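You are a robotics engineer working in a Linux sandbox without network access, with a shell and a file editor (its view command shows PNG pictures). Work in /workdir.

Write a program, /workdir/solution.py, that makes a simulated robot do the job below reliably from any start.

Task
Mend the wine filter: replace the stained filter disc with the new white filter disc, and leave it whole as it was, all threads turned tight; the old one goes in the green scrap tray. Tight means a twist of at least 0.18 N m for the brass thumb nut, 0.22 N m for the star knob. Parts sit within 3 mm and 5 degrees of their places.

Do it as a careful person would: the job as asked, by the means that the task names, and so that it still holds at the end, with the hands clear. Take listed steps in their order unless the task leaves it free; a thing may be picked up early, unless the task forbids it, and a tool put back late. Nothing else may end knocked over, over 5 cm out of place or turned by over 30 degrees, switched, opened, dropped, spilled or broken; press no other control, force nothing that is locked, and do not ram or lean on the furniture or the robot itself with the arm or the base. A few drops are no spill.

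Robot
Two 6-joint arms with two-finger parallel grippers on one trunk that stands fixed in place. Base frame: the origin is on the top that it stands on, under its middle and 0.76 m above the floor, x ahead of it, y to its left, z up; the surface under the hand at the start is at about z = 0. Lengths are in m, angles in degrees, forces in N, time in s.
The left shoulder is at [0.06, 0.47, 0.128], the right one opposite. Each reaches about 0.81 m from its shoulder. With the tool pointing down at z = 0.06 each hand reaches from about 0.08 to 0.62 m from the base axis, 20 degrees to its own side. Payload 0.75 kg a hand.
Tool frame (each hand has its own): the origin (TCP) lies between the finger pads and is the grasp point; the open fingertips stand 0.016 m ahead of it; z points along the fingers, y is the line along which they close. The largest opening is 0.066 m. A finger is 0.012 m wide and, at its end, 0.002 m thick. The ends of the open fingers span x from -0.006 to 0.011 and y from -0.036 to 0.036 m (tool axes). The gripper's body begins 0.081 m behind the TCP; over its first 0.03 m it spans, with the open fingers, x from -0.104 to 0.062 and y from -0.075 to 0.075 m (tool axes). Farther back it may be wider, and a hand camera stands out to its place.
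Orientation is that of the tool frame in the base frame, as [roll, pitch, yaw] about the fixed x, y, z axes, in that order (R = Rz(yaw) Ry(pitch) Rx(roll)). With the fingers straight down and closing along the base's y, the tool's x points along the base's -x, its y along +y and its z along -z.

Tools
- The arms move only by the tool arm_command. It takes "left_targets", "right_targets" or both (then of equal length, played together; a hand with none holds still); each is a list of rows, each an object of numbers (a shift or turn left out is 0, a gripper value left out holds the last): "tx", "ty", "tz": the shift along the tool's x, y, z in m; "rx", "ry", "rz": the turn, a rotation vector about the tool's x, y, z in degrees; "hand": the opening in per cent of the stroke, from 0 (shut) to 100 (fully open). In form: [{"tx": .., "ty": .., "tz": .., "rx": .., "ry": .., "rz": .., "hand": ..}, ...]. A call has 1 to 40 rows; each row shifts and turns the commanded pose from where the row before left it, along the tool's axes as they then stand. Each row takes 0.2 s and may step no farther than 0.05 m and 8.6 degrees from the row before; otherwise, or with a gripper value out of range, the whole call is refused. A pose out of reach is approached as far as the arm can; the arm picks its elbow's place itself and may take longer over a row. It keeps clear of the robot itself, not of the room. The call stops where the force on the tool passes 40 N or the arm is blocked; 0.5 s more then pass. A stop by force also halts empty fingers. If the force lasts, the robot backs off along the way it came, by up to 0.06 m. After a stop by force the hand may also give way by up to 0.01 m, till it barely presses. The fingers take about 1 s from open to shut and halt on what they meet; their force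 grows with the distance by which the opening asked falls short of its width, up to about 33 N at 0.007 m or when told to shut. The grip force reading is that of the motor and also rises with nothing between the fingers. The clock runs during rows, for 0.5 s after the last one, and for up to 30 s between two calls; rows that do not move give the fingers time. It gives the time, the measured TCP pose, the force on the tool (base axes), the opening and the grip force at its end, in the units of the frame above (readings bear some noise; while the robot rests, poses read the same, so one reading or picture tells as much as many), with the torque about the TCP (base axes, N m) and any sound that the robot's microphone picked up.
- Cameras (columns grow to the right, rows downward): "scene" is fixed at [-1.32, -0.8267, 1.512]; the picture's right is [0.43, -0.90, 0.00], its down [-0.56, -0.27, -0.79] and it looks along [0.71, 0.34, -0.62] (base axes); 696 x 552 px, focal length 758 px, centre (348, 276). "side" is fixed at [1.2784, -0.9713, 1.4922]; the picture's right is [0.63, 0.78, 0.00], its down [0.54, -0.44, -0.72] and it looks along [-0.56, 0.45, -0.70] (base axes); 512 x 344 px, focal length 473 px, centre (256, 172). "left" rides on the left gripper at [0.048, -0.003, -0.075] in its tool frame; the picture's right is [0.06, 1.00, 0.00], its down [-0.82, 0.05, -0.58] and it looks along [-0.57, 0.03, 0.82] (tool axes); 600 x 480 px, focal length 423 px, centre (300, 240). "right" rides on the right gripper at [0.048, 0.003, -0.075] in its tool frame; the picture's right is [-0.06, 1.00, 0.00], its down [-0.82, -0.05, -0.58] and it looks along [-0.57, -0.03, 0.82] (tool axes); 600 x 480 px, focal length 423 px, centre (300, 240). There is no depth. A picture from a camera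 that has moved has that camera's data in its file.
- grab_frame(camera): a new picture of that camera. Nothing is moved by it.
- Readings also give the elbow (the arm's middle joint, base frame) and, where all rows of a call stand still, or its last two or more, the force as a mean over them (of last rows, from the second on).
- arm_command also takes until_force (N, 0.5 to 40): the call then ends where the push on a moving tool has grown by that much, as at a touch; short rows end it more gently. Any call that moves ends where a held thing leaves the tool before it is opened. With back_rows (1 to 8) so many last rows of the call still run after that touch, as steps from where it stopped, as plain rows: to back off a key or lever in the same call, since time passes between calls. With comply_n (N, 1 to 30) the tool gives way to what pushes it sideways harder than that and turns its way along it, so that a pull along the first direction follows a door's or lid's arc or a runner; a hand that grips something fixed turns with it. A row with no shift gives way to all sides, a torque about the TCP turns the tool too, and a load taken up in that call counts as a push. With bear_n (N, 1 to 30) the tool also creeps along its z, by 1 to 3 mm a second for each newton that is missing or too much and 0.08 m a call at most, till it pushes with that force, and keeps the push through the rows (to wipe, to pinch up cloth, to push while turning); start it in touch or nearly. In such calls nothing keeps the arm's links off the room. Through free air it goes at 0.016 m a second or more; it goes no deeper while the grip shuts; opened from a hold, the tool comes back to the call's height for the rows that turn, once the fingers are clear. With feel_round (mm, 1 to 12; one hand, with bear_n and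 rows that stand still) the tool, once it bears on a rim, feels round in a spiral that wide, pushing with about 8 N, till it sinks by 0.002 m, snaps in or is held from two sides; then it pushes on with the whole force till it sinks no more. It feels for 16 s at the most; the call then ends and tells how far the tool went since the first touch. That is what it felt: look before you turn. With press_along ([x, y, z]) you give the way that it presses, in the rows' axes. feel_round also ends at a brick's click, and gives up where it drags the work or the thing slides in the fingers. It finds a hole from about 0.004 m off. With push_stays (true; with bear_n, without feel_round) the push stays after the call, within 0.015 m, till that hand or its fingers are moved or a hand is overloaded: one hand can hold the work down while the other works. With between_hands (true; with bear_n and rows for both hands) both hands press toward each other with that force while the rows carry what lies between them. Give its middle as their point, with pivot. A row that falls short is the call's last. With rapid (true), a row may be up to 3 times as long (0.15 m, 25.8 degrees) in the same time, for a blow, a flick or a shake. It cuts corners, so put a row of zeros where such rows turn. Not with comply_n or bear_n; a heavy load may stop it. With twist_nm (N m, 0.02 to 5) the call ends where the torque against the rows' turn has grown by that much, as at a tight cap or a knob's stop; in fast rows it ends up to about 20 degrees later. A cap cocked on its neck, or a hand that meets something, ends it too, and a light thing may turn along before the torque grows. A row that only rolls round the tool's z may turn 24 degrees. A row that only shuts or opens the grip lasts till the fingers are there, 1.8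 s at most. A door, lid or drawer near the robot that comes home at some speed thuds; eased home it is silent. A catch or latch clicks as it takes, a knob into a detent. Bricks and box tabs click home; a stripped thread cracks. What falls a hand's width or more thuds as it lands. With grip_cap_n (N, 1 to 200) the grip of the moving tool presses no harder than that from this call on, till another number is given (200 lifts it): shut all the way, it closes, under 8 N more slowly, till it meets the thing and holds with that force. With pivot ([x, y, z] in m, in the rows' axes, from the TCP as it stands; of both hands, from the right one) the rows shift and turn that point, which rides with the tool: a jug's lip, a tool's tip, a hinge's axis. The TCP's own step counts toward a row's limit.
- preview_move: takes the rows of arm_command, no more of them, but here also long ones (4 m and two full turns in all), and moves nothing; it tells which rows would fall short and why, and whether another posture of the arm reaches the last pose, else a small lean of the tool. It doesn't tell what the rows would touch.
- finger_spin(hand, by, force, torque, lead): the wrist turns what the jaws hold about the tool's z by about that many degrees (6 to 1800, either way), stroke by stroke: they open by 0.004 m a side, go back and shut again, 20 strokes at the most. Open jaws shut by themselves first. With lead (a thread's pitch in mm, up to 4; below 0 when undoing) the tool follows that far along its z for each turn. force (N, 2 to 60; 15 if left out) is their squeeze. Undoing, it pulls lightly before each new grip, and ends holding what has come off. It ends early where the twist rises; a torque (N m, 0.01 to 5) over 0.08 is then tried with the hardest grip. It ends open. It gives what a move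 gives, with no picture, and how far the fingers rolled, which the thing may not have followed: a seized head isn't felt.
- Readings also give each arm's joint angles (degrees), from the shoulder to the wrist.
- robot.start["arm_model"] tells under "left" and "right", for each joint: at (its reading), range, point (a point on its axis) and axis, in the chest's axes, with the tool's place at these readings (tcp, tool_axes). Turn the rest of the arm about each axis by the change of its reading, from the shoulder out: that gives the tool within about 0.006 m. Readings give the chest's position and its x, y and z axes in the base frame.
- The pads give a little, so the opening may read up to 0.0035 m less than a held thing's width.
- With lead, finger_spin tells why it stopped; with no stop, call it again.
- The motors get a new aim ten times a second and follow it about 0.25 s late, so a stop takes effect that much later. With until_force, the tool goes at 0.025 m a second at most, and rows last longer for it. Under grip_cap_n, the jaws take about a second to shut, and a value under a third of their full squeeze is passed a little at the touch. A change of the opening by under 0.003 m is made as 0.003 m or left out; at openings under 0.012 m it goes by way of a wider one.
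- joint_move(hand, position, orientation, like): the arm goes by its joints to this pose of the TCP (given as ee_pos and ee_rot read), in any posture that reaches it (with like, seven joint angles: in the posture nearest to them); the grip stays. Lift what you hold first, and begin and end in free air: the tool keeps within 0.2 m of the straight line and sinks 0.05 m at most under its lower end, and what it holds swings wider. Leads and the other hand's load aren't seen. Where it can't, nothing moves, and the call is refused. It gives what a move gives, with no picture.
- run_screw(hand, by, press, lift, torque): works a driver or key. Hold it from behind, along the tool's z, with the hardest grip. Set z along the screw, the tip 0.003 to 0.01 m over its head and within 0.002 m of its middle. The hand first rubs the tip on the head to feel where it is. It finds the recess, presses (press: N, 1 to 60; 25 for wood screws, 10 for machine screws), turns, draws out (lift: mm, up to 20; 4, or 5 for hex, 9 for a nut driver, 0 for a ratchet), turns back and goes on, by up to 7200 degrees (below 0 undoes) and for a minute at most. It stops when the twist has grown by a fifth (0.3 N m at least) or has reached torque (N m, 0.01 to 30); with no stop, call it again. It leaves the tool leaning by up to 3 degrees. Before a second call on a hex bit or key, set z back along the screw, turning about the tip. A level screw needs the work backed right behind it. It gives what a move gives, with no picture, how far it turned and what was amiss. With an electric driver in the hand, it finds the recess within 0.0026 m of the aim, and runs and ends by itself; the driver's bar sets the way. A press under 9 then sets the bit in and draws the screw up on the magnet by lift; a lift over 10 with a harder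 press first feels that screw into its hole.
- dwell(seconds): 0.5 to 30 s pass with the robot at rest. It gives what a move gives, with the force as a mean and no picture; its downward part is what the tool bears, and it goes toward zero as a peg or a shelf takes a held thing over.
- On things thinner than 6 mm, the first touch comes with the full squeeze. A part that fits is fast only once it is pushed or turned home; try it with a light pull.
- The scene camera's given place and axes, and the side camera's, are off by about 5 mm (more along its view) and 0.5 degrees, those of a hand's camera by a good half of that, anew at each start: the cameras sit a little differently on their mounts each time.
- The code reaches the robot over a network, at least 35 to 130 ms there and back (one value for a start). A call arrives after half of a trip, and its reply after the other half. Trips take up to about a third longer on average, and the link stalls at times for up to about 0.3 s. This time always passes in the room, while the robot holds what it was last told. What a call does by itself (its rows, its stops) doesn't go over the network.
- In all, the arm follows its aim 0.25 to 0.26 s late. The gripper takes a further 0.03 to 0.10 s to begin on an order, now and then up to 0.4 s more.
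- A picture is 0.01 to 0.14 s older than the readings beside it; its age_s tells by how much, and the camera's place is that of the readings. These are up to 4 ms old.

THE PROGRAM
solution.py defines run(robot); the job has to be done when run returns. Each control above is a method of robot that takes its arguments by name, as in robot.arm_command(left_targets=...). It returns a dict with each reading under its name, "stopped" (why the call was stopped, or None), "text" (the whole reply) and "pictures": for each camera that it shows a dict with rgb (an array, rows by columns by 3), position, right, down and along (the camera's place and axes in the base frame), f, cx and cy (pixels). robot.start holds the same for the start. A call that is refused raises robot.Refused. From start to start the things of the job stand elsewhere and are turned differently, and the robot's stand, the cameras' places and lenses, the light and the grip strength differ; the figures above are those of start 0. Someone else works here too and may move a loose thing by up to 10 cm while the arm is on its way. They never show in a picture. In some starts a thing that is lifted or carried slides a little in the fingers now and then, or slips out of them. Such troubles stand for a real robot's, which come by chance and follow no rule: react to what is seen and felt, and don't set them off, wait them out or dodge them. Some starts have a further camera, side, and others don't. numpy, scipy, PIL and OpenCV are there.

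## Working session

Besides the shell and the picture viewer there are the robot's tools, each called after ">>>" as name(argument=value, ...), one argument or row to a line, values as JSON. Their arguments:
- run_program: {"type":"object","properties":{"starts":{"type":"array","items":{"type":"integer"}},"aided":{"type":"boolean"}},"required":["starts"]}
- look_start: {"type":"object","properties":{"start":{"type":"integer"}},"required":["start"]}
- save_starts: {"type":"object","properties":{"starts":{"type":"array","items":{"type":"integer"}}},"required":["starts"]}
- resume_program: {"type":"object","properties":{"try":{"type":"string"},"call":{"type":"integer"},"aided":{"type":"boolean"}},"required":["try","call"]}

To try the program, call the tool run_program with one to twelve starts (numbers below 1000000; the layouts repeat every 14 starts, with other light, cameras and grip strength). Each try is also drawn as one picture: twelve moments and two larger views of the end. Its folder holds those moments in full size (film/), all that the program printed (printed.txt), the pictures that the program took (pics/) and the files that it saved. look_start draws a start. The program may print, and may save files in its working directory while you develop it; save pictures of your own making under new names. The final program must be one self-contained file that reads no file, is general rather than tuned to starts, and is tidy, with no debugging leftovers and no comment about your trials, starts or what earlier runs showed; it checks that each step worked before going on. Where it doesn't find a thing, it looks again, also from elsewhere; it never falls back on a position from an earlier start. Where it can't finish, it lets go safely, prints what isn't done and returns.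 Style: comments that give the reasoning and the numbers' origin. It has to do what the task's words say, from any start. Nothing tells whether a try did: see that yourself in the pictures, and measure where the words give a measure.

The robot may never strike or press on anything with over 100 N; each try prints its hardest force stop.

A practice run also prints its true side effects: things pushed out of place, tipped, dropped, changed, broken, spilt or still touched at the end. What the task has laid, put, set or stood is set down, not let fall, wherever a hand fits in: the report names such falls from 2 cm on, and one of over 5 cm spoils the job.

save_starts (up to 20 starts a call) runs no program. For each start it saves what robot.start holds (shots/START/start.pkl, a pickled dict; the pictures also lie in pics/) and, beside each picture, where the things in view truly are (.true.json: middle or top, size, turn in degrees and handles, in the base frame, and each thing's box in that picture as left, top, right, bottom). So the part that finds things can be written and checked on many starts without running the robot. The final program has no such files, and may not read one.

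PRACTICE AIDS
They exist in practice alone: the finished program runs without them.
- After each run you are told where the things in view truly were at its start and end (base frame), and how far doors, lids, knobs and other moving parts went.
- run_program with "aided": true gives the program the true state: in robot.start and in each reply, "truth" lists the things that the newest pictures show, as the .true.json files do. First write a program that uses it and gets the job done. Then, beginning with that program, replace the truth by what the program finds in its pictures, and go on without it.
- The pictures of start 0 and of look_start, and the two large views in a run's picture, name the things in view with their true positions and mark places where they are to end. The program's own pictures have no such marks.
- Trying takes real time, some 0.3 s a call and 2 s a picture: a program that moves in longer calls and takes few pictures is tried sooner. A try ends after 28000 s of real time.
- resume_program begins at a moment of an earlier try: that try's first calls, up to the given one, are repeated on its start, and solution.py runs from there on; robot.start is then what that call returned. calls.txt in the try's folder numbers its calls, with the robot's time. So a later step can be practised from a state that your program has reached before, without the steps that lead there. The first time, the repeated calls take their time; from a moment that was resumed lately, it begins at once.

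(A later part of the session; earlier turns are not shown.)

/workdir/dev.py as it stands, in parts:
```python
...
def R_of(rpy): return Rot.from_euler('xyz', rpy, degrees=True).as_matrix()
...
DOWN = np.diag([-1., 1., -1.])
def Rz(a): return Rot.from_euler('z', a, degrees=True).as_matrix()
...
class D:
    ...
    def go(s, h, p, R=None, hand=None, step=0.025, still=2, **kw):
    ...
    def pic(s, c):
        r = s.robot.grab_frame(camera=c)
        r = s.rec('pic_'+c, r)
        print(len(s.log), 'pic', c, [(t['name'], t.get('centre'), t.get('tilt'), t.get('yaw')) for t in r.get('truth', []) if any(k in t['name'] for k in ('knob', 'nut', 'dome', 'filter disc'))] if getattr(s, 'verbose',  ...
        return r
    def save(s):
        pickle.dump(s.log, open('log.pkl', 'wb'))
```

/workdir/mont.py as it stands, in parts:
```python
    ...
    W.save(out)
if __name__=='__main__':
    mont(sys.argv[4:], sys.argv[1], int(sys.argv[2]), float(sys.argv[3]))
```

View /workdir/v/a.png

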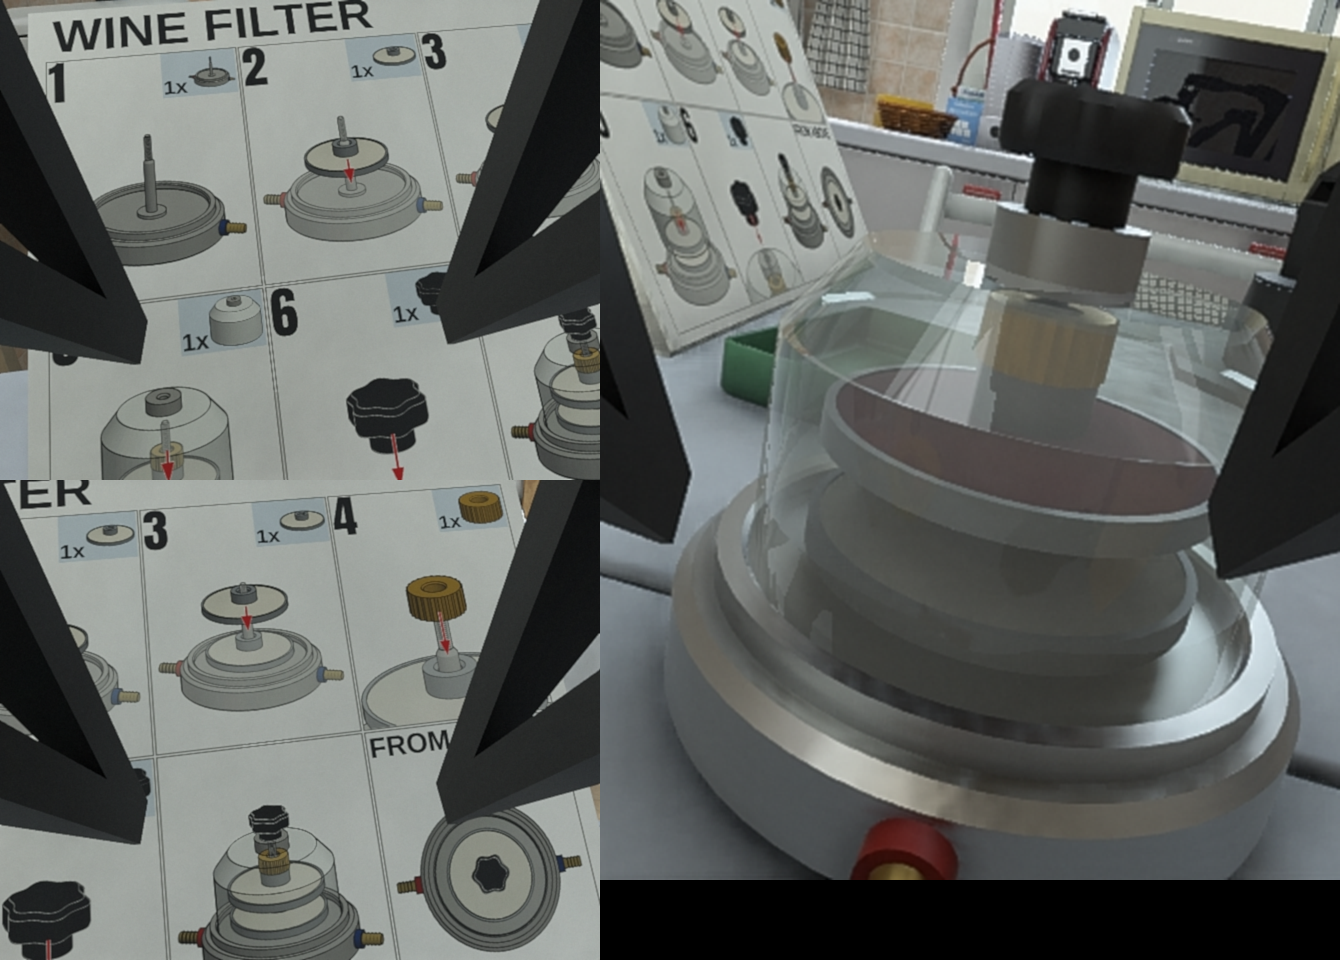

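```bash
cd /workdir; cat > vz.py <<'EOF'
import numpy as np, cv2, pickle
from dev import *
def load(run): return pickle.load(open(f'/workdir/runs/{run}/log.pkl','rb'))
def pics(log):
    out=[]; last=None
    for r in log:
        if 'left_ee_pos' in r: last=r
        for c,p in r['pictures'].items(): out.append(dict(p,cam=c,read=last,truth=r.get('truth'),cmd=r.get('cmd')))
    return out
def camR(p):
    R=np.array([p['right'],p['down'],p['along']]).T
    u,s,v=np.linalg.svd(R); return u@v
def proj(p,X,R=None,t=None):
    R=camR(p) if R is None else R; t=p['position'] if t is None else t
    Y=(np.atleast_2d(X)-t)@R
    return np.c_[p['cx']+p['f']*Y[:,0]/Y[:,2],p['cy']+p['f']*Y[:,1]/Y[:,2]]
def circ(c,r,z,n=120):
    a=np.linspace(0,2*np.pi,n); return np.c_[c[0]+r*np.cos(a),c[1]+r*np.sin(a),np.full(n,z)]
def draw(im,uv,col,s=1):
    cv2.polylines(im,[np.round(((uv+0.0)*s)*16).astype(np.int32)],False,col,1,cv2.LINE_AA,4)
def grid(ims,cols):
    h=max(i.shape[0] for i in ims); w=max(i.shape[1] for i in ims)
    W=np.zeros((h*((len(ims)+cols-1)//cols),w*min(cols,len(ims)),3),np.uint8)
    for k,i in enumerate(ims): W[h*(k//cols):h*(k//cols)+i.shape[0],w*(k%cols):w*(k%cols)+i.shape[1]]=i
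    return W
def show(ims,cols=3,name='v/a.png'): cv2.imwrite('/workdir/'+name,grid(ims,cols)[:,:,::-1])
EOF
python3 -c "
from vz import *
P=pics(load('003_start1'))
ims=[]
for p in P[:8]:
    im=p['rgb'].copy(); c=(0.245,-0.007)
    for r,z in [(0.08,0),(0.08,0.025),(0.05,0.08),(0.0205,0.153),(0.017,0.126)]: draw(im,proj(p,circ(c,r,z)),(255,255,0))
    c=(0.27,0.208)
    if len(ims)>4:
      for r,z in [(0.05,0.03),(0.014,0.042)]: draw(im,proj(p,circ(c,r,z)),(255,0,0))
    ims.append(im)
    Rt=R_of(p['read']['left_ee_rot']); print(Rt.T@(p['position']-p['read']['left_ee_pos']), (Rt.T@camR(p)).T.ravel())
show([ims[i] for i in (0,2,3,4,5,7)])
"
```

```text
[ 0.0474 -0.0013 -0.075 ] [ 0.061   0.9981 -0.0009 -0.8164  0.0494 -0.5753 -0.5742  0.0358  0.8179]
[ 0.0475 -0.0014 -0.0749] [ 0.0603  0.9982 -0.0004 -0.816   0.049  -0.576  -0.5749  0.0351  0.8174]
[ 0.049  -0.0019 -0.0749] [ 0.0603  0.9982 -0.0014 -0.8164  0.0485 -0.5755 -0.5743  0.0358  0.8178]
[ 0.0492 -0.0029 -0.0751] [ 0.061   0.9981 -0.0007 -0.8175  0.0496 -0.5739 -0.5727  0.0356  0.819 ]
[ 0.0491 -0.0025 -0.0758] [ 0.0605  0.9982  0.0001 -0.8172  0.0496 -0.5743 -0.5732  0.0347  0.8187]
[ 0.0486 -0.0017 -0.0749] [ 0.0602  0.9982 -0.001  -0.8169  0.0487 -0.5746 -0.5736  0.0354  0.8184]
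[ 0.0487 -0.0017 -0.075 ] [ 0.0611  0.9981 -0.0003 -0.8164  0.0497 -0.5753 -0.5742  0.0354  0.8179]
[ 0.049  -0.0013 -0.0753] [ 0.0596  0.9982 -0.0006 -0.8165  0.0484 -0.5753 -0.5742  0.0348  0.8179]
```

View /workdir/v/a.png

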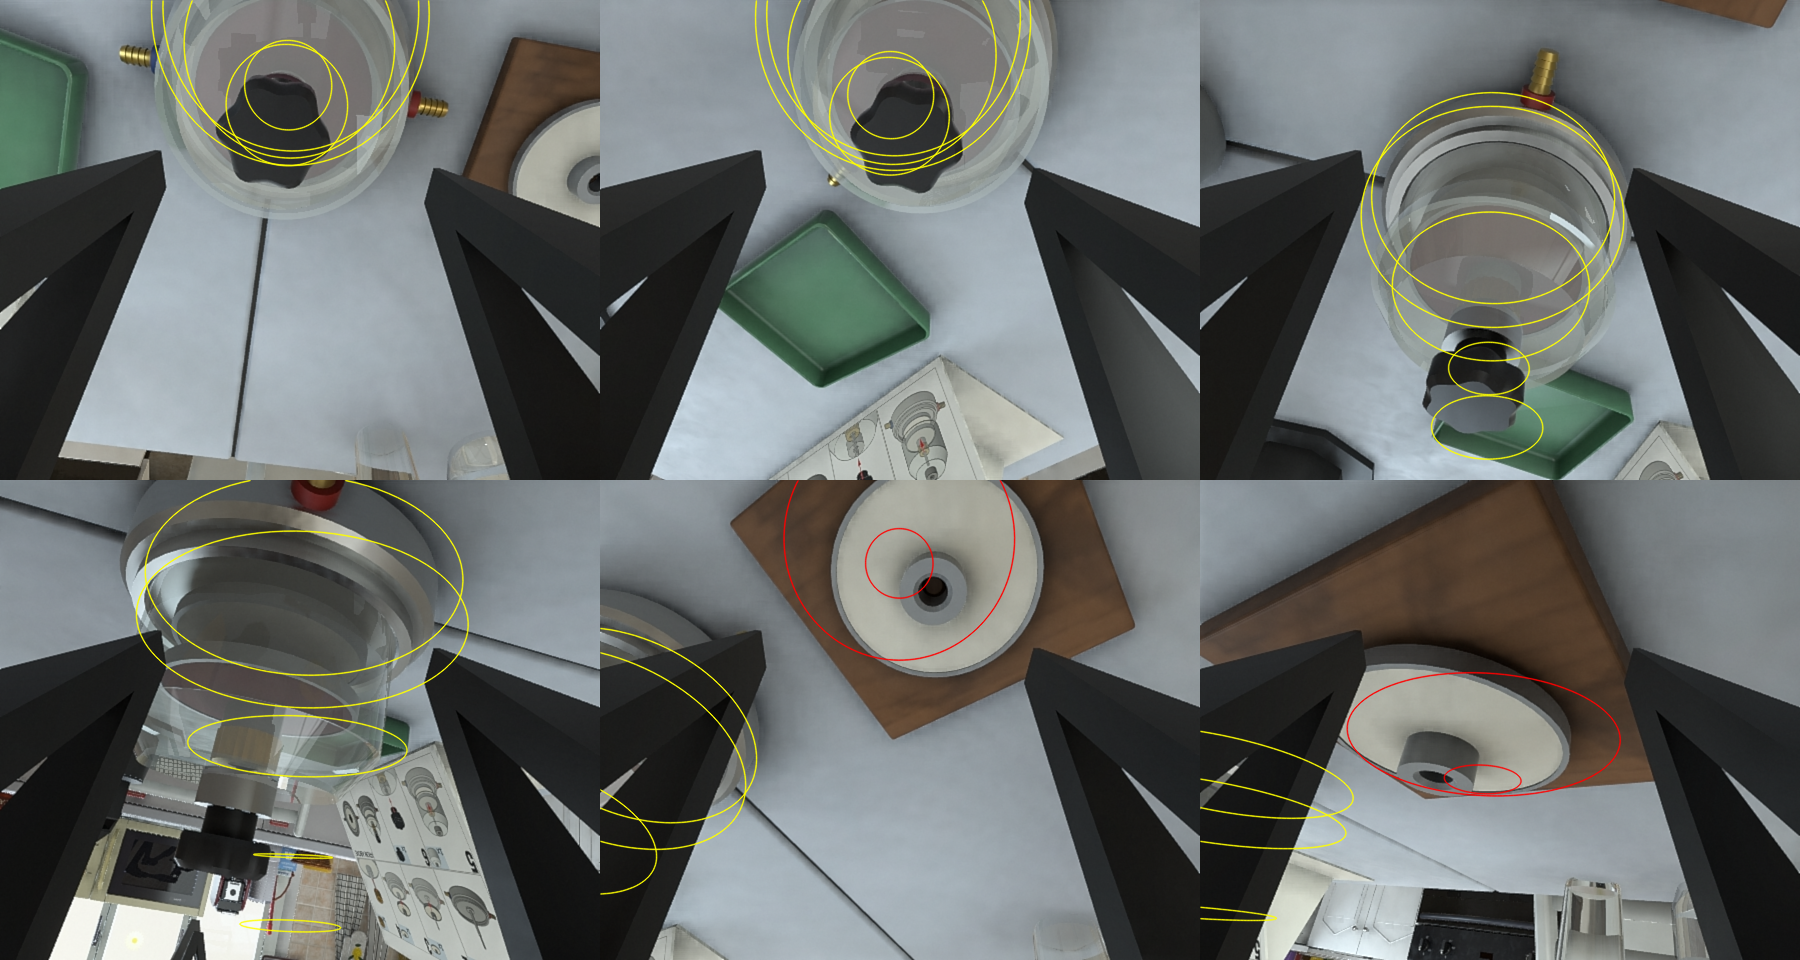

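```bash
cd /workdir; python3 -c "
from vz import *
ims=[]
for i in range(14):
    s=pickle.load(open(f'shots/{i}/start.pkl','rb'))
    for h in ('left','right'):
        p=s['pictures'][h]; Rt=R_of(s[h+'_ee_rot'])
        if i<8: print(i,h,Rt.T@(p['position']-s[h+'_ee_pos']), (Rt.T@camR(p)).T.ravel()[[0,1,2,6,7,8]],p['f'])
        if h=='left' and i<12: ims.append(cv2.resize(p['rgb'],None,fx=0.7,fy=0.7,interpolation=cv2.INTER_AREA))
show(ims,4)
"
```

```text
0 left [ 0.0492 -0.0039 -0.0751] [ 0.0599  0.9982 -0.0006 -0.5738  0.0349  0.8182] 422.9
0 right [ 0.0467  0.0037 -0.0755] [-0.0589  0.9983  0.0001 -0.5739 -0.034   0.8182] 422.9
1 left [ 0.0474 -0.0009 -0.0748] [ 0.0602  0.9982 -0.0002 -0.5751  0.0349  0.8174] 422.9
1 right [ 0.0486  0.002  -0.075 ] [-0.0592  0.9982 -0.0009 -0.5752 -0.0334  0.8173] 422.9
2 left [ 0.049  -0.0013 -0.0747] [ 0.06    0.9982  0.0013 -0.5738  0.0334  0.8183] 422.9
2 right [ 0.0468  0.0022 -0.0755] [-0.0614  0.9981  0.0014 -0.5728 -0.0364  0.8189] 422.9
3 left [ 0.0463 -0.0027 -0.0749] [ 0.0604  0.9982 -0.0004 -0.5745  0.0351  0.8177] 422.9
3 right [ 0.0485  0.0026 -0.0754] [-0.0593  0.9982 -0.0002 -0.5739 -0.034   0.8182] 422.9
4 left [ 0.0489 -0.003  -0.075 ] [ 0.0592  0.9982 -0.0015 -0.5745  0.0353  0.8177] 422.9
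4 right [ 0.0469  0.0028 -0.0753] [-0.06    0.9982 -0.0006 -0.5741 -0.0341  0.8181] 422.9
5 left [ 0.0461 -0.0037 -0.0748] [ 0.0599  0.9982 -0.0018 -0.573   0.0359  0.8188] 422.9
5 right [ 0.0484  0.0029 -0.0754] [-0.059   0.9983 -0.0013 -0.5727 -0.0327  0.8191] 422.9
6 left [ 0.0473 -0.0043 -0.075 ] [ 0.0591  0.9983  0.0007 -0.5737  0.0334  0.8184] 422.9
6 right [ 0.0475  0.0036 -0.0753] [-0.0598  0.9982  0.0002 -0.5737 -0.0346  0.8184] 422.9
7 left [ 0.0463 -0.0027 -0.0748] [ 0.0601  0.9982 -0.0021 -0.5737  0.0362  0.8183] 422.9
7 right [ 0.0481  0.0027 -0.0756] [-0.0596  0.9982 -0.0019 -0.5734 -0.0327  0.8186] 422.9
```

View /workdir/v/a.png

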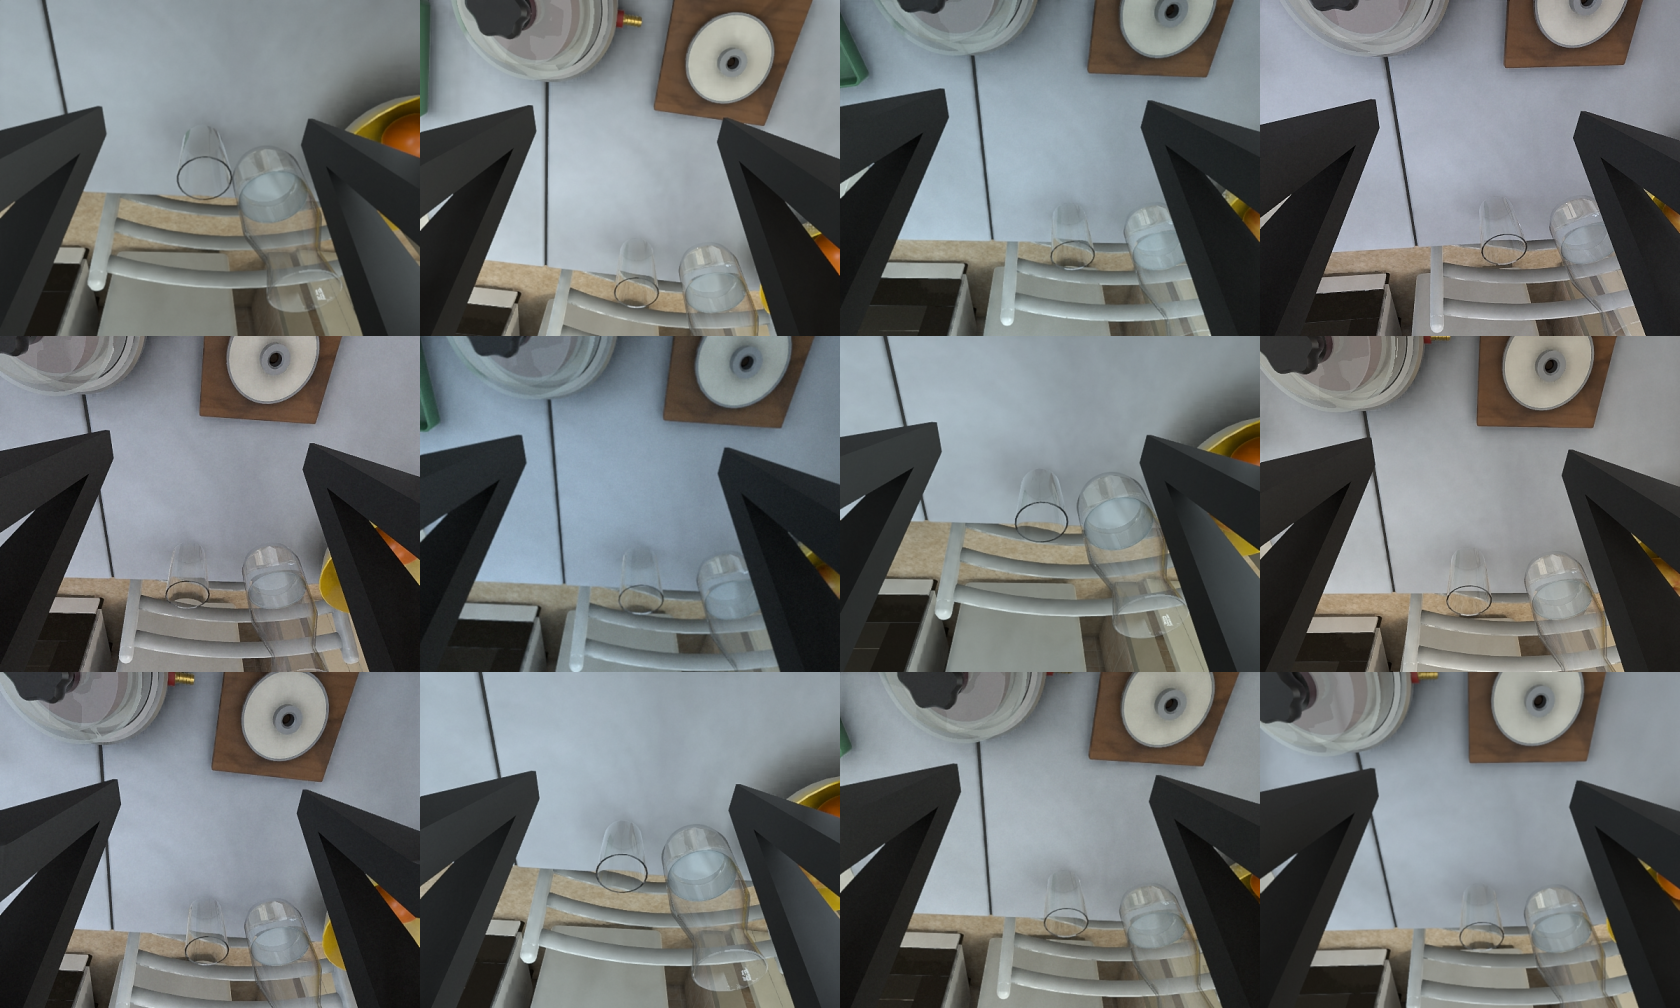

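```bash
cd /workdir; python3 -c "
from vz import *
P=pics(load('003_start1'))
def z(i,x0,y0,w,h,s): return cv2.resize(P[i]['rgb'][y0:y0+h,x0:x0+w],None,fx=s,fy=s,interpolation=cv2.INTER_CUBIC)
show([z(6,170,0,320,270,2.2),z(7,130,140,260,200,2.7),z(3,170,200,260,240,2.5),z(1,150,60,240,220,2.7)],2)
"
```

```text
(no output)
```

View /workdir/v/a.png

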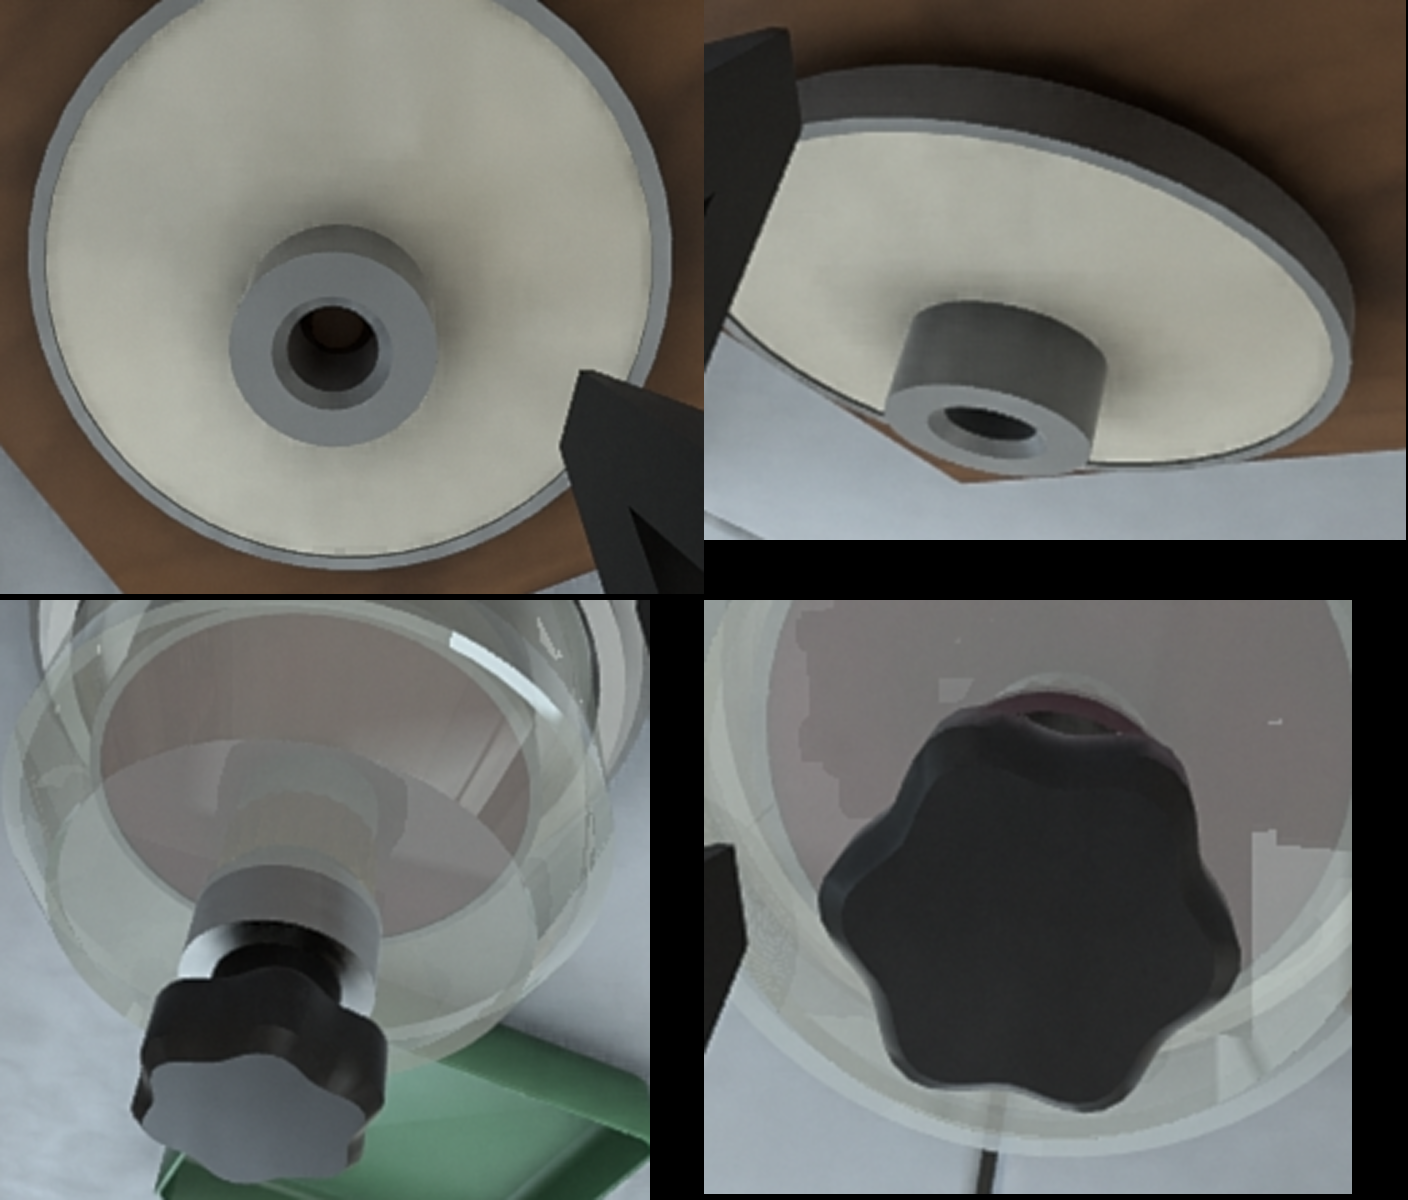

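```bash
cd /workdir; cat > solution.py <<'EOF'
import sys; sys.path.insert(0, '/workdir')
from dev import *
def run(robot):
    d = D(robot); go = d.go
    b = np.array([t['centre'] for t in robot.start['truth'] if t['name']=='disc board'][0]); b[2]=0
    go('right', np.array([0.25, -0.33, 0.25]), DOWN)
    P = b+[0,0,0.15]
    go('left', P, Rz(-45)@DOWN); d.pic('left')
    for a in (-90,-135,-180+15):
        go('left', P, Rz(a)@DOWN); d.pic('left')
    for a in (-135,-90,-45,0,45):
        go('left', P, Rz(a)@DOWN); d.pic('left')
    go('left', P, Rz(-45)@DOWN); d.pic('left')
    for v in ([.04,0,0],[-.04,0,0],[0,.04,0],[0,-.04,0],[0,0,.04],[0,0,-.04]):
        go('left', P+v, hand=None); go('left', P); d.pic('left')
    for k in range(1,7):
        go('left', P+[0.0015*k,0,0]); d.pic('left')
    for k in range(5,-3,-1):
        go('left', P+[0.0015*k,0,0]); d.pic('left')
    for h in (75,50,25,0):
        go('left', P, hand=h, still=5); d.pic('left')
    d.save()
EOF
```

```text
(no output)
```

>>> run_program(
  starts=[1,2],
  aided=true,
)

```text
start 1: the program ran to its end; ended at 67 s after 75 calls; force stops 0; side effects: none; picture: runs/004_start1/film.png
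truly, at the start (base frame, m): white filter disc middle [0.245, -0.007, 0.048], turned -90.0 degrees; white filter disc middle [0.27, 0.208, 0.028], turned -90.0 degrees; filter dome middle [0.245, -0.007, 0.078], turned -90.0 degrees; brass thumb nut middle [0.245, -0.007, 0.097], turned -90.0 degrees; star knob middle [0.245, -0.007, 0.14], turned -90.0 degrees; stained filter disc middle [0.245, -0.007, 0.076], turned -90.0 degrees; green scrap tray top [0.314, -0.229, 0.004], turned -102.0 degrees; wine filter base middle [0.245, -0.007, 0.067], turned -90.0 degrees; disc board middle [0.27, 0.208, 0.015], turned -90.0 degrees; scrap tray middle [0.314, -0.229, 0.014], turned -102.0 degrees; glass middle [0.603, 0.15, 0.045], turned -170.0 degrees; water carafe middle [0.61, 0.278, 0.105], turned 180.0 degrees
truly, at the end (base frame, m): white filter disc middle [0.245, -0.007, 0.048], turned -90.0 degrees; white filter disc middle [0.27, 0.208, 0.028], turned -90.0 degrees; filter dome middle [0.245, -0.007, 0.078], turned -90.0 degrees; star knob middle [0.245, -0.007, 0.14], turned -90.0 degrees; stained filter disc middle [0.245, -0.007, 0.076], turned -90.0 degrees; green scrap tray top [0.314, -0.229, 0.004], turned -102.0 degrees; disc board middle [0.27, 0.208, 0.015], turned -90.0 degrees; wine filter base middle [0.245, -0.007, 0.067], turned -90.0 degrees; scrap tray middle [0.314, -0.229, 0.014], turned -102.0 degrees; wine filter leaflet middle [0.54, -0.415, 0.133], turned -89.0 degrees; water carafe middle [0.61, 0.278, 0.105], turned 180.0 degrees; glass middle [0.603, 0.15, 0.045], turned -170.0 degrees; orange middle [0.52, 0.463, 0.038], turned -178.0 degrees; fruit bowl middle [0.555, 0.453, 0.036], turned 180.0 degrees; apple middle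 [0.592, 0.454, 0.037], turned -179.0 degrees

54 go left t 52.0 cmd [0.276 0.208 0.15 ] [180.   0. 135.] -> [0.2762, 0.2083, 0.1495] [-179.7, 0.1, 134.8] F [-0.7, -0.3, 0.6] T [0.06, 0.04, 0.01] w 0.0659 0.1 q [50.3, -1.8, 0.0, 107.4, 0.3, 74.4, 5.0] None []
55 pic left 
56 go left t 53.2 cmd [0.2745 0.208  0.15  ] [180.   0. 135.] -> [0.2761, 0.2083, 0.1494] [-179.7, 0.1, 134.8] F [3.0, -2.4, 0.0] T [0.08, 0.08, -0.08] w 0.0659 0.1 q [50.3, -1.8, 0.0, 107.4, 0.3, 74.4, 5.0] None []
57 pic left 
58 go left t 54.5 cmd [0.273 0.208 0.15 ] [180.   0. 135.] -> [0.276, 0.2083, 0.1494] [-179.7, 0.1, 134.9] F [5.6, -3.9, 1.1] T [0.08, 0.09, -0.11] w 0.0659 0.0 q [50.3, -1.8, 0.0, 107.4, 0.3, 74.4, 5.1] None []
59 pic left 
60 go left t 55.6 cmd [0.2715 0.208  0.15  ] [180.   0. 135.] -> [0.2745, 0.2081, 0.1486] [-179.8, -0.1, 135.0] F [6.2, -6.2, 1.8] T [0.1, 0.07, -0.13] w 0.0659 0.1 q [50.5, -1.8, 0.0, 107.6, 0.3, 74.3, 5.4] None []
61 pic left 
62 go left t 56.8 cmd [0.27  0.208 0.15 ] [180.   0. 135.] -> [0.2732, 0.2078, 0.1482] [-179.8, -0.2, 135.0] F [5.4, -5.3, 0.6] T [0.0, 0.01, -0.11] w 0.0659 0.1 q [50.8, -1.9, 0.0, 107.7, 0.3, 74.3, 5.7] None []
63 pic left 
64 go left t 58.0 cmd [0.2685 0.208  0.15  ] [180.   0. 135.] -> [0.2717, 0.2087, 0.1485] [-179.8, -0.1, 135.0] F [7.7, -6.5, 1.4] T [0.03, 0.03, -0.07] w 0.0659 0.1 q [50.9, -2.1, 0.0, 108.0, 0.3, 74.3, 5.8] None []
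65 pic left 
66 go left t 59.2 cmd [0.267 0.208 0.15 ] [180.   0. 135.] -> [0.2702, 0.2086, 0.1481] [-179.8, -0.2, 135.0] F [7.1, -6.4, 2.0] T [0.02, 0.02, -0.11] w 0.0659 0.0 q [51.1, -2.3, 0.0, 108.2, 0.3, 74.3, 6.0] None []
67 pic left 
68 go left t 61.0 cmd [0.27  0.208 0.15 ] [180.   0. 135.] -> [0.2704, 0.209, 0.1482] [-180.0, -0.2, 135.1] F [2.9, -2.6, -0.8] T [-0.09, 0.03, -0.02] w 0.05 0.3 q [51.1, -2.3, 0.0, 108.2, 0.1, 74.3, 6.1] None []
69 pic left 
70 go left t 63.0 cmd [0.27  0.208 0.15 ] [180.   0. 135.] -> [0.2694, 0.208, 0.1484] [-179.7, -0.2, 135.2] F [0.8, -1.4, -1.6] T [0.09, -0.03, 0.07] w 0.0329 0.2 q [51.1, -2.3, 0.0, 108.2, 0.4, 74.3, 6.1] None []
71 pic left 
72 go left t 65.0 cmd [0.27  0.208 0.15 ] [180.   0. 135.] -> [0.2701, 0.2084, 0.1486] [-179.9, -0.1, 135.1] F [0.7, -0.1, -1.5] T [-0.07, 0.02, -0.03] w 0.017 0.1 q [51.1, -2.3, 0.0, 108.2, 0.2, 74.3, 6.1] None []
73 pic left 
74 go left t 67.0 cmd [0.27  0.208 0.15 ] [180.   0. 135.] -> [0.2704, 0.208, 0.1485] [-179.8, 0.1, 135.1] F [3.6, -3.6, -0.4] T [-0.06, -0.11, -0.01] w 0.0 25.3 q [51.1, -2.3, 0.0, 108.2, 0.2, 74.1, 6.1] None []
75 pic left

start 2: the program ran to its end; ended at 69 s after 75 calls; force stops 0; side effects: none; picture: runs/004_start2/film.png
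truly, at the start (base frame, m): white filter disc middle [0.245, -0.007, 0.048], turned -90.0 degrees; white filter disc middle [0.27, 0.208, 0.028], turned -90.0 degrees; filter dome middle [0.245, -0.007, 0.078], turned -90.0 degrees; brass thumb nut middle [0.245, -0.007, 0.097], turned -90.0 degrees; star knob middle [0.245, -0.007, 0.14], turned -90.0 degrees; stained filter disc middle [0.245, -0.007, 0.076], turned -90.0 degrees; green scrap tray top [0.302, -0.224, 0.004], turned -81.0 degrees; wine filter base middle [0.245, -0.007, 0.067], turned -90.0 degrees; scrap tray middle [0.302, -0.224, 0.014], turned -81.0 degrees; disc board middle [0.27, 0.208, 0.015], turned -90.0 degrees; glass middle [0.598, 0.129, 0.045], turned 169.0 degrees; water carafe middle [0.61, 0.278, 0.105], turned 180.0 degrees
truly, at the end (base frame, m): white filter disc middle [0.245, -0.007, 0.048], turned -90.0 degrees; white filter disc middle [0.27, 0.208, 0.028], turned -90.0 degrees; filter dome middle [0.245, -0.007, 0.078], turned -90.0 degrees; brass thumb nut middle [0.245, -0.007, 0.097], turned -90.0 degrees; star knob middle [0.245, -0.007, 0.14], turned -90.0 degrees; stained filter disc middle [0.245, -0.007, 0.076], turned -90.0 degrees; green scrap tray top [0.302, -0.224, 0.004], turned -81.0 degrees; disc board middle [0.27, 0.208, 0.015], turned -90.0 degrees; wine filter base middle [0.245, -0.007, 0.067], turned -90.0 degrees; scrap tray middle [0.302, -0.224, 0.014], turned -81.0 degrees; wine filter leaflet middle [0.549, -0.402, 0.133], turned -94.0 degrees; water carafe middle [0.61, 0.278, 0.105], turned 180.0 degrees; glass middle [0.598, 0.129, 0.045], turned 169.0 degrees; orange middle [0.503, 0.466, 0.038], turned -177.0 degrees; fruit bowl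 middle [0.539, 0.456, 0.036], turned -180.0 degrees; apple middle [0.576, 0.458, 0.037], turned -179.0 degrees
53 pic left 
54 go left t 53.0 cmd [0.276 0.208 0.15 ] [180.   0. 135.] -> [0.2754, 0.2092, 0.1499] [-179.9, 0.3, 135.1] F [0.8, 0.7, -0.3] T [0.11, 0.09, -0.04] w 0.066 0.1 q [50.4, -2.1, 0.0, 107.7, 0.1, 74.2, 5.4] None []
55 pic left 
56 go left t 54.3 cmd [0.2745 0.208  0.15  ] [180.   0. 135.] -> [0.2751, 0.209, 0.1499] [-179.9, 0.3, 135.1] F [1.9, -1.0, 1.6] T [0.09, 0.08, -0.12] w 0.066 0.1 q [50.5, -2.1, 0.0, 107.7, 0.1, 74.2, 5.5] None []
57 pic left 
58 go left t 55.5 cmd [0.273 0.208 0.15 ] [180.   0. 135.] -> [0.2738, 0.208, 0.1498] [-179.9, 0.3, 135.1] F [3.3, -3.2, 0.4] T [-0.03, -0.04, -0.11] w 0.066 0.0 q [50.8, -2.1, 0.0, 107.7, 0.1, 74.2, 5.8] None []
59 pic left 
60 go left t 56.8 cmd [0.2715 0.208  0.15  ] [180.   0. 135.] -> [0.2728, 0.208, 0.1493] [-179.9, 0.2, 135.1] F [6.9, -6.8, 0.4] T [0.03, -0.01, -0.1] w 0.066 0.1 q [50.9, -2.2, 0.0, 107.8, 0.1, 74.2, 5.9] None []
61 pic left 
62 go left t 58.0 cmd [0.27  0.208 0.15 ] [180.   0. 135.] -> [0.2718, 0.2082, 0.149] [-179.9, 0.1, 135.1] F [6.5, -7.2, 1.2] T [0.08, 0.03, -0.08] w 0.066 0.0 q [51.0, -2.2, 0.0, 108.0, 0.1, 74.2, 6.1] None []
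63 pic left 
64 go left t 59.3 cmd [0.2685 0.208  0.15  ] [180.   0. 135.] -> [0.2698, 0.2072, 0.1497] [-179.9, 0.2, 135.1] F [5.9, -6.4, 1.3] T [0.0, 0.03, -0.1] w 0.066 0.0 q [51.3, -2.4, 0.0, 108.1, 0.1, 74.2, 6.4] None []
65 pic left 
66 go left t 60.5 cmd [0.267 0.208 0.15 ] [180.   0. 135.] -> [0.2689, 0.2074, 0.1493] [-179.9, 0.1, 135.1] F [6.6, -8.0, 1.7] T [0.08, 0.1, -0.08] w 0.066 0.1 q [51.5, -2.5, 0.0, 108.2, 0.1, 74.2, 6.5] None []
67 pic left 
68 go left t 62.4 cmd [0.27  0.208 0.15 ] [180.   0. 135.] -> [0.2681, 0.2076, 0.1496] [-179.9, -0.1, 135.1] F [-0.7, -0.4, -2.2] T [0.0, -0.11, 0.08] w 0.0502 0.0 q [51.5, -2.5, 0.0, 108.2, 0.2, 74.5, 6.5] None []
69 pic left 
70 go left t 64.5 cmd [0.27  0.208 0.15 ] [180.   0. 135.] -> [0.2684, 0.2076, 0.1496] [-179.9, -0.1, 135.1] F [0.9, -1.1, 0.9] T [0.05, 0.14, -0.03] w 0.033 0.1 q [51.5, -2.5, 0.0, 108.2, 0.1, 74.4, 6.5] None []
71 pic left 
72 go left t 66.5 cmd [0.27  0.208 0.15 ] [180.   0. 135.] -> [0.2681, 0.2076, 0.1498] [-179.9, -0.1, 135.1] F [-1.5, 0.8, -2.0] T [-0.07, -0.12, 0.07] w 0.0172 0.0 q [51.5, -2.5, 0.0, 108.2, 0.2, 74.5, 6.5] None []
73 pic left 
74 go left t 68.6 cmd [0.27  0.208 0.15 ] [180.   0. 135.] -> [0.2685, 0.2076, 0.1499] [-179.9, 0.0, 135.1] F [1.3, -1.8, -0.2] T [0.07, 0.12, -0.04] w 0.0 26.4 q [51.5, -2.5, 0.0, 108.2, 0.1, 74.4, 6.5] None []
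75 pic left
```

```bash
cd /workdir; cat > fit0.py <<'EOF'
from vz import *
from scipy.ndimage import map_coordinates
from scipy.optimize import least_squares
def edges(img, uv, nrm, w, chan, sign):
    s=np.arange(-w-2,w+2.01,0.5)
    pts=uv[:,None,:]+s[None,:,None]*nrm[:,None,:]
    pr=map_coordinates(chan,[pts[...,1],pts[...,0]],order=1,mode='nearest')
    g=(pr[:,4:]-pr[:,:-4])*sign; ss=s[2:-2]
    k=np.argmax(g[:,1:-1],1)+1; i=np.arange(len(k))
    a,b,c=g[i,k-1],g[i,k],g[i,k+1]
    off=ss[k]+0.5*np.clip(0.5*(a-c)/np.minimum(a-2*b+c,-1e-6),-1,1)
    return off,b
def board_model(c,P):
    r1,z1,r2,z2,rh,zb=P
    cur=[]
    cur.append((circ(c,r1,z1,90),'cream',-1))
    cur.append((circ(c,r2,z2,90),'brown',1))
    cur.append((circ(c,rh,0.042,40),'cream',1))
    cs=np.array([[1,-1],[1,1],[-1,1],[-1,-1],[1,-1]])*0.075
    for a,b in zip(cs[:-1],cs[1:]):
        t=np.linspace(0.06,0.94,30)[:,None]; xy=a+(b-a)*t+c
        cur.append((np.c_[xy,np.full(30,zb)],'brown',-1))
    return cur
def chans(rgb):
    f=cv2.GaussianBlur(rgb.astype(np.float32),(0,0),0.7)
    return dict(cream=(f[...,0]+f[...,1])-1.2*f[...,2], brown=(f[...,0]*0.5-f[...,1]*0.5-f[...,2]*0.5),lum=f.mean(2))
def fingers(rgb):
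    d=(cv2.GaussianBlur(rgb,(0,0),1).max(2)<58).astype(np.uint8)
    n,l,st,_=cv2.connectedComponentsWithStats(d); m=np.zeros_like(d)
    for k in range(1,n):
        if st[k,4]>8000: m[l==k]=1
    return cv2.dilate(m,np.ones((9,9)))>0
def measure(p,R,t,cur,w,ch,fm):
    out=[]
    for j,(X,cn,sg) in enumerate(cur):
        uv=proj(p,X,R,t); tg=np.gradient(uv,axis=0); n=np.c_[-tg[:,1],tg[:,0]]; n/=np.linalg.norm(n,axis=1)[:,None]
        ok=(uv[:,0]>5)&(uv[:,0]<595)&(uv[:,1]>5)&(uv[:,1]<475)
        ok&=~fm[np.clip(uv[:,1],0,479).astype(int),np.clip(uv[:,0],0,599).astype(int)]
        if j>=3:
            o=np.cross(X[-1]-X[0],[0,0,1]); 
            if (t-X[0])@o>0: X=X*[1,1,0]; uv=proj(p,X,R,t); ok&=False
        if j in(1,2):
            cc=X[:-1].mean(0); ok&=(((X-cc)*(t-X))[:,:2].sum(1)<0)
        off,b=edges(None,uv,n,w,ch[cn],sg); ok&=b>6
        out.append((ok,uv+off[:,None]*n,n))
    return out
def res(p,R,t,cur,ms):
    return np.concatenate([((proj(p,X,R,t)-q)*n).sum(1)[ok] for (X,_,_),(ok,q,n) in zip(cur,ms)])
def init(p,c):
    f=p['rgb'].astype(float); R=camR(p); t=p['position'].copy()
    m=((f[...,0]-f[...,2]>3)&(f.min(2)>100)&(f[...,1]>f[...,0]-12)).astype(np.uint8); m=cv2.morphologyEx(m,cv2.MORPH_OPEN,np.ones((5,5)))
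    n,l,st,ce=cv2.connectedComponentsWithStats(m); u0=proj(p,[c[0],c[1],0.028])[0]
    k=max(range(1,n),key=lambda k:st[k,4]/(1+np.linalg.norm(ce[k]-u0)/50)**2)
    cs=max(cv2.findContours((l==k).astype(np.uint8),cv2.RETR_EXTERNAL,cv2.CHAIN_APPROX_NONE)[0],key=len)[:,0]
    cs=cs[(cs[:,1]>3)&~fingers(p['rgb'])[cs[:,1],cs[:,0]]]
    d=np.c_[(cs-[300,240])/p['f'],np.ones(len(cs))]@R.T
    def r(x):
        tt=t+x; X=tt+d*((0.028-tt[2])/d[:,2])[:,None]; return np.linalg.norm(X[:,:2]-c,axis=1)-0.047
    return R,t+least_squares(r,np.zeros(3),loss='cauchy',f_scale=0.001).x
def fit(p,c,P,R=None,t=None):
    if R is None: R,t=init(p,c)
    ch=chans(p['rgb']); fm=fingers(p['rgb']); cur=board_model(c,P)
    for w in (30,20,12,6,3,2):
        cu=[(X,cn,sg) for X,cn,sg in cur]
        ms=measure(p,R,t,cu,w,ch,fm)
        if w>4: ms[1][0][:]=False
        if w>12: ms[2][0][:]=False
        pv=np.array([c[0],c[1],0.03])
        def ap(x):
            Q=Rot.from_rotvec(x[:3]).as_matrix(); return Q@R,Q@(t-pv)+pv+x[3:]
        s=least_squares(lambda x:np.r_[res(p,*ap(x),cur,ms),x[:3]*3],np.zeros(6),loss='cauchy',f_scale=max(0.4,w/6),x_scale=[.01]*3+[.001]*3)
        R,t=ap(s.x)
    return R,t,ms,np.median(np.abs(s.fun))
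if __name__=='__main__':
    c=np.array([0.27,0.208]); P=[0.047,0.028,0.05,0.028,0.014,0.014]
    A=pics(load('003_start1'))[5:8]+pics(load('004_start1'))[:9]
    F=[fit(p,c,P) for p in A]
    for it in range(3):
        def r(x):
            cur=board_model(c,[x[0],x[1],0.05,x[2],x[3],0.014]); o=[]
            for k,(p,f) in enumerate(zip(A,F)):
                y=x[4+6*k:10+6*k]; o.append(res(p,Rot.from_rotvec(y[:3]).as_matrix()@f[0],f[1]+y[3:],cur,f[2]))
            return np.concatenate(o)
        s=least_squares(r,np.r_[P[0],P[1],P[3],P[4],np.zeros(6*len(A))],loss='cauchy',f_scale=0.5,x_scale=1e-3,max_nfev=15); x=s.x
        P=[x[0],x[1],0.05,x[2],x[3],0.014]; print(np.round(P,5),np.median(abs(s.fun)))
        F=[fit(p,c,P) for p in A]
    ims=[]
    for p,f in zip(A,F):
        im=p['rgb'].copy()
        for X,_,_ in board_model(c,P): draw(im,proj(p,X,f[0],f[1]),(255,0,0))
        ims.append(im); print(np.degrees(Rot.from_matrix(f[0]@camR(p).T).as_rotvec()).round(2),((f[1]-p['position'])*1000).round(1),f[3].round(2))
    show(ims[:6])
EOF
python3 fit0.py
```

```text
[0.0474 0.0268 0.05   0.028  0.0153 0.014 ] 0.08090837332444367
[0.0474 0.0265 0.05   0.0279 0.0155 0.014 ] 0.09441355460440251
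[0.0474 0.0265 0.05   0.0279 0.0155 0.014 ] 0.09023709341000861
[-3.76  5.3   9.2 ] [-7.9  2.4  9.8] 0.09
[-3.39  5.02 10.4 ] [-7.8  1.6  9.7] 0.13
[-4.58  6.05 12.04] [-11.9   2.6   6.4] 0.38
[-3.75  5.28  9.17] [-8.   2.3  9.8] 0.08
[-3.86  5.4   9.1 ] [-8.2  8.7  5.5] 0.08
[-3.86  5.42  9.17] [-4.4 13.2  2.3] 0.06
[-3.82  5.47  9.14] [-0.  13.8  2.2] 0.07
[-3.81  5.48  9.14] [-3.8 13.   2.4] 0.07
[-3.85  5.36  9.13] [-8.2  8.7  5.3] 0.1
[-3.75  5.26  9.16] [-8.2  2.3  9.9] 0.08
[-3.67  5.37  9.23] [-2.8 -1.9 13.2] 0.08
[-3.66  5.41  9.17] [ 3.5 -1.4 13.8] 0.09
```

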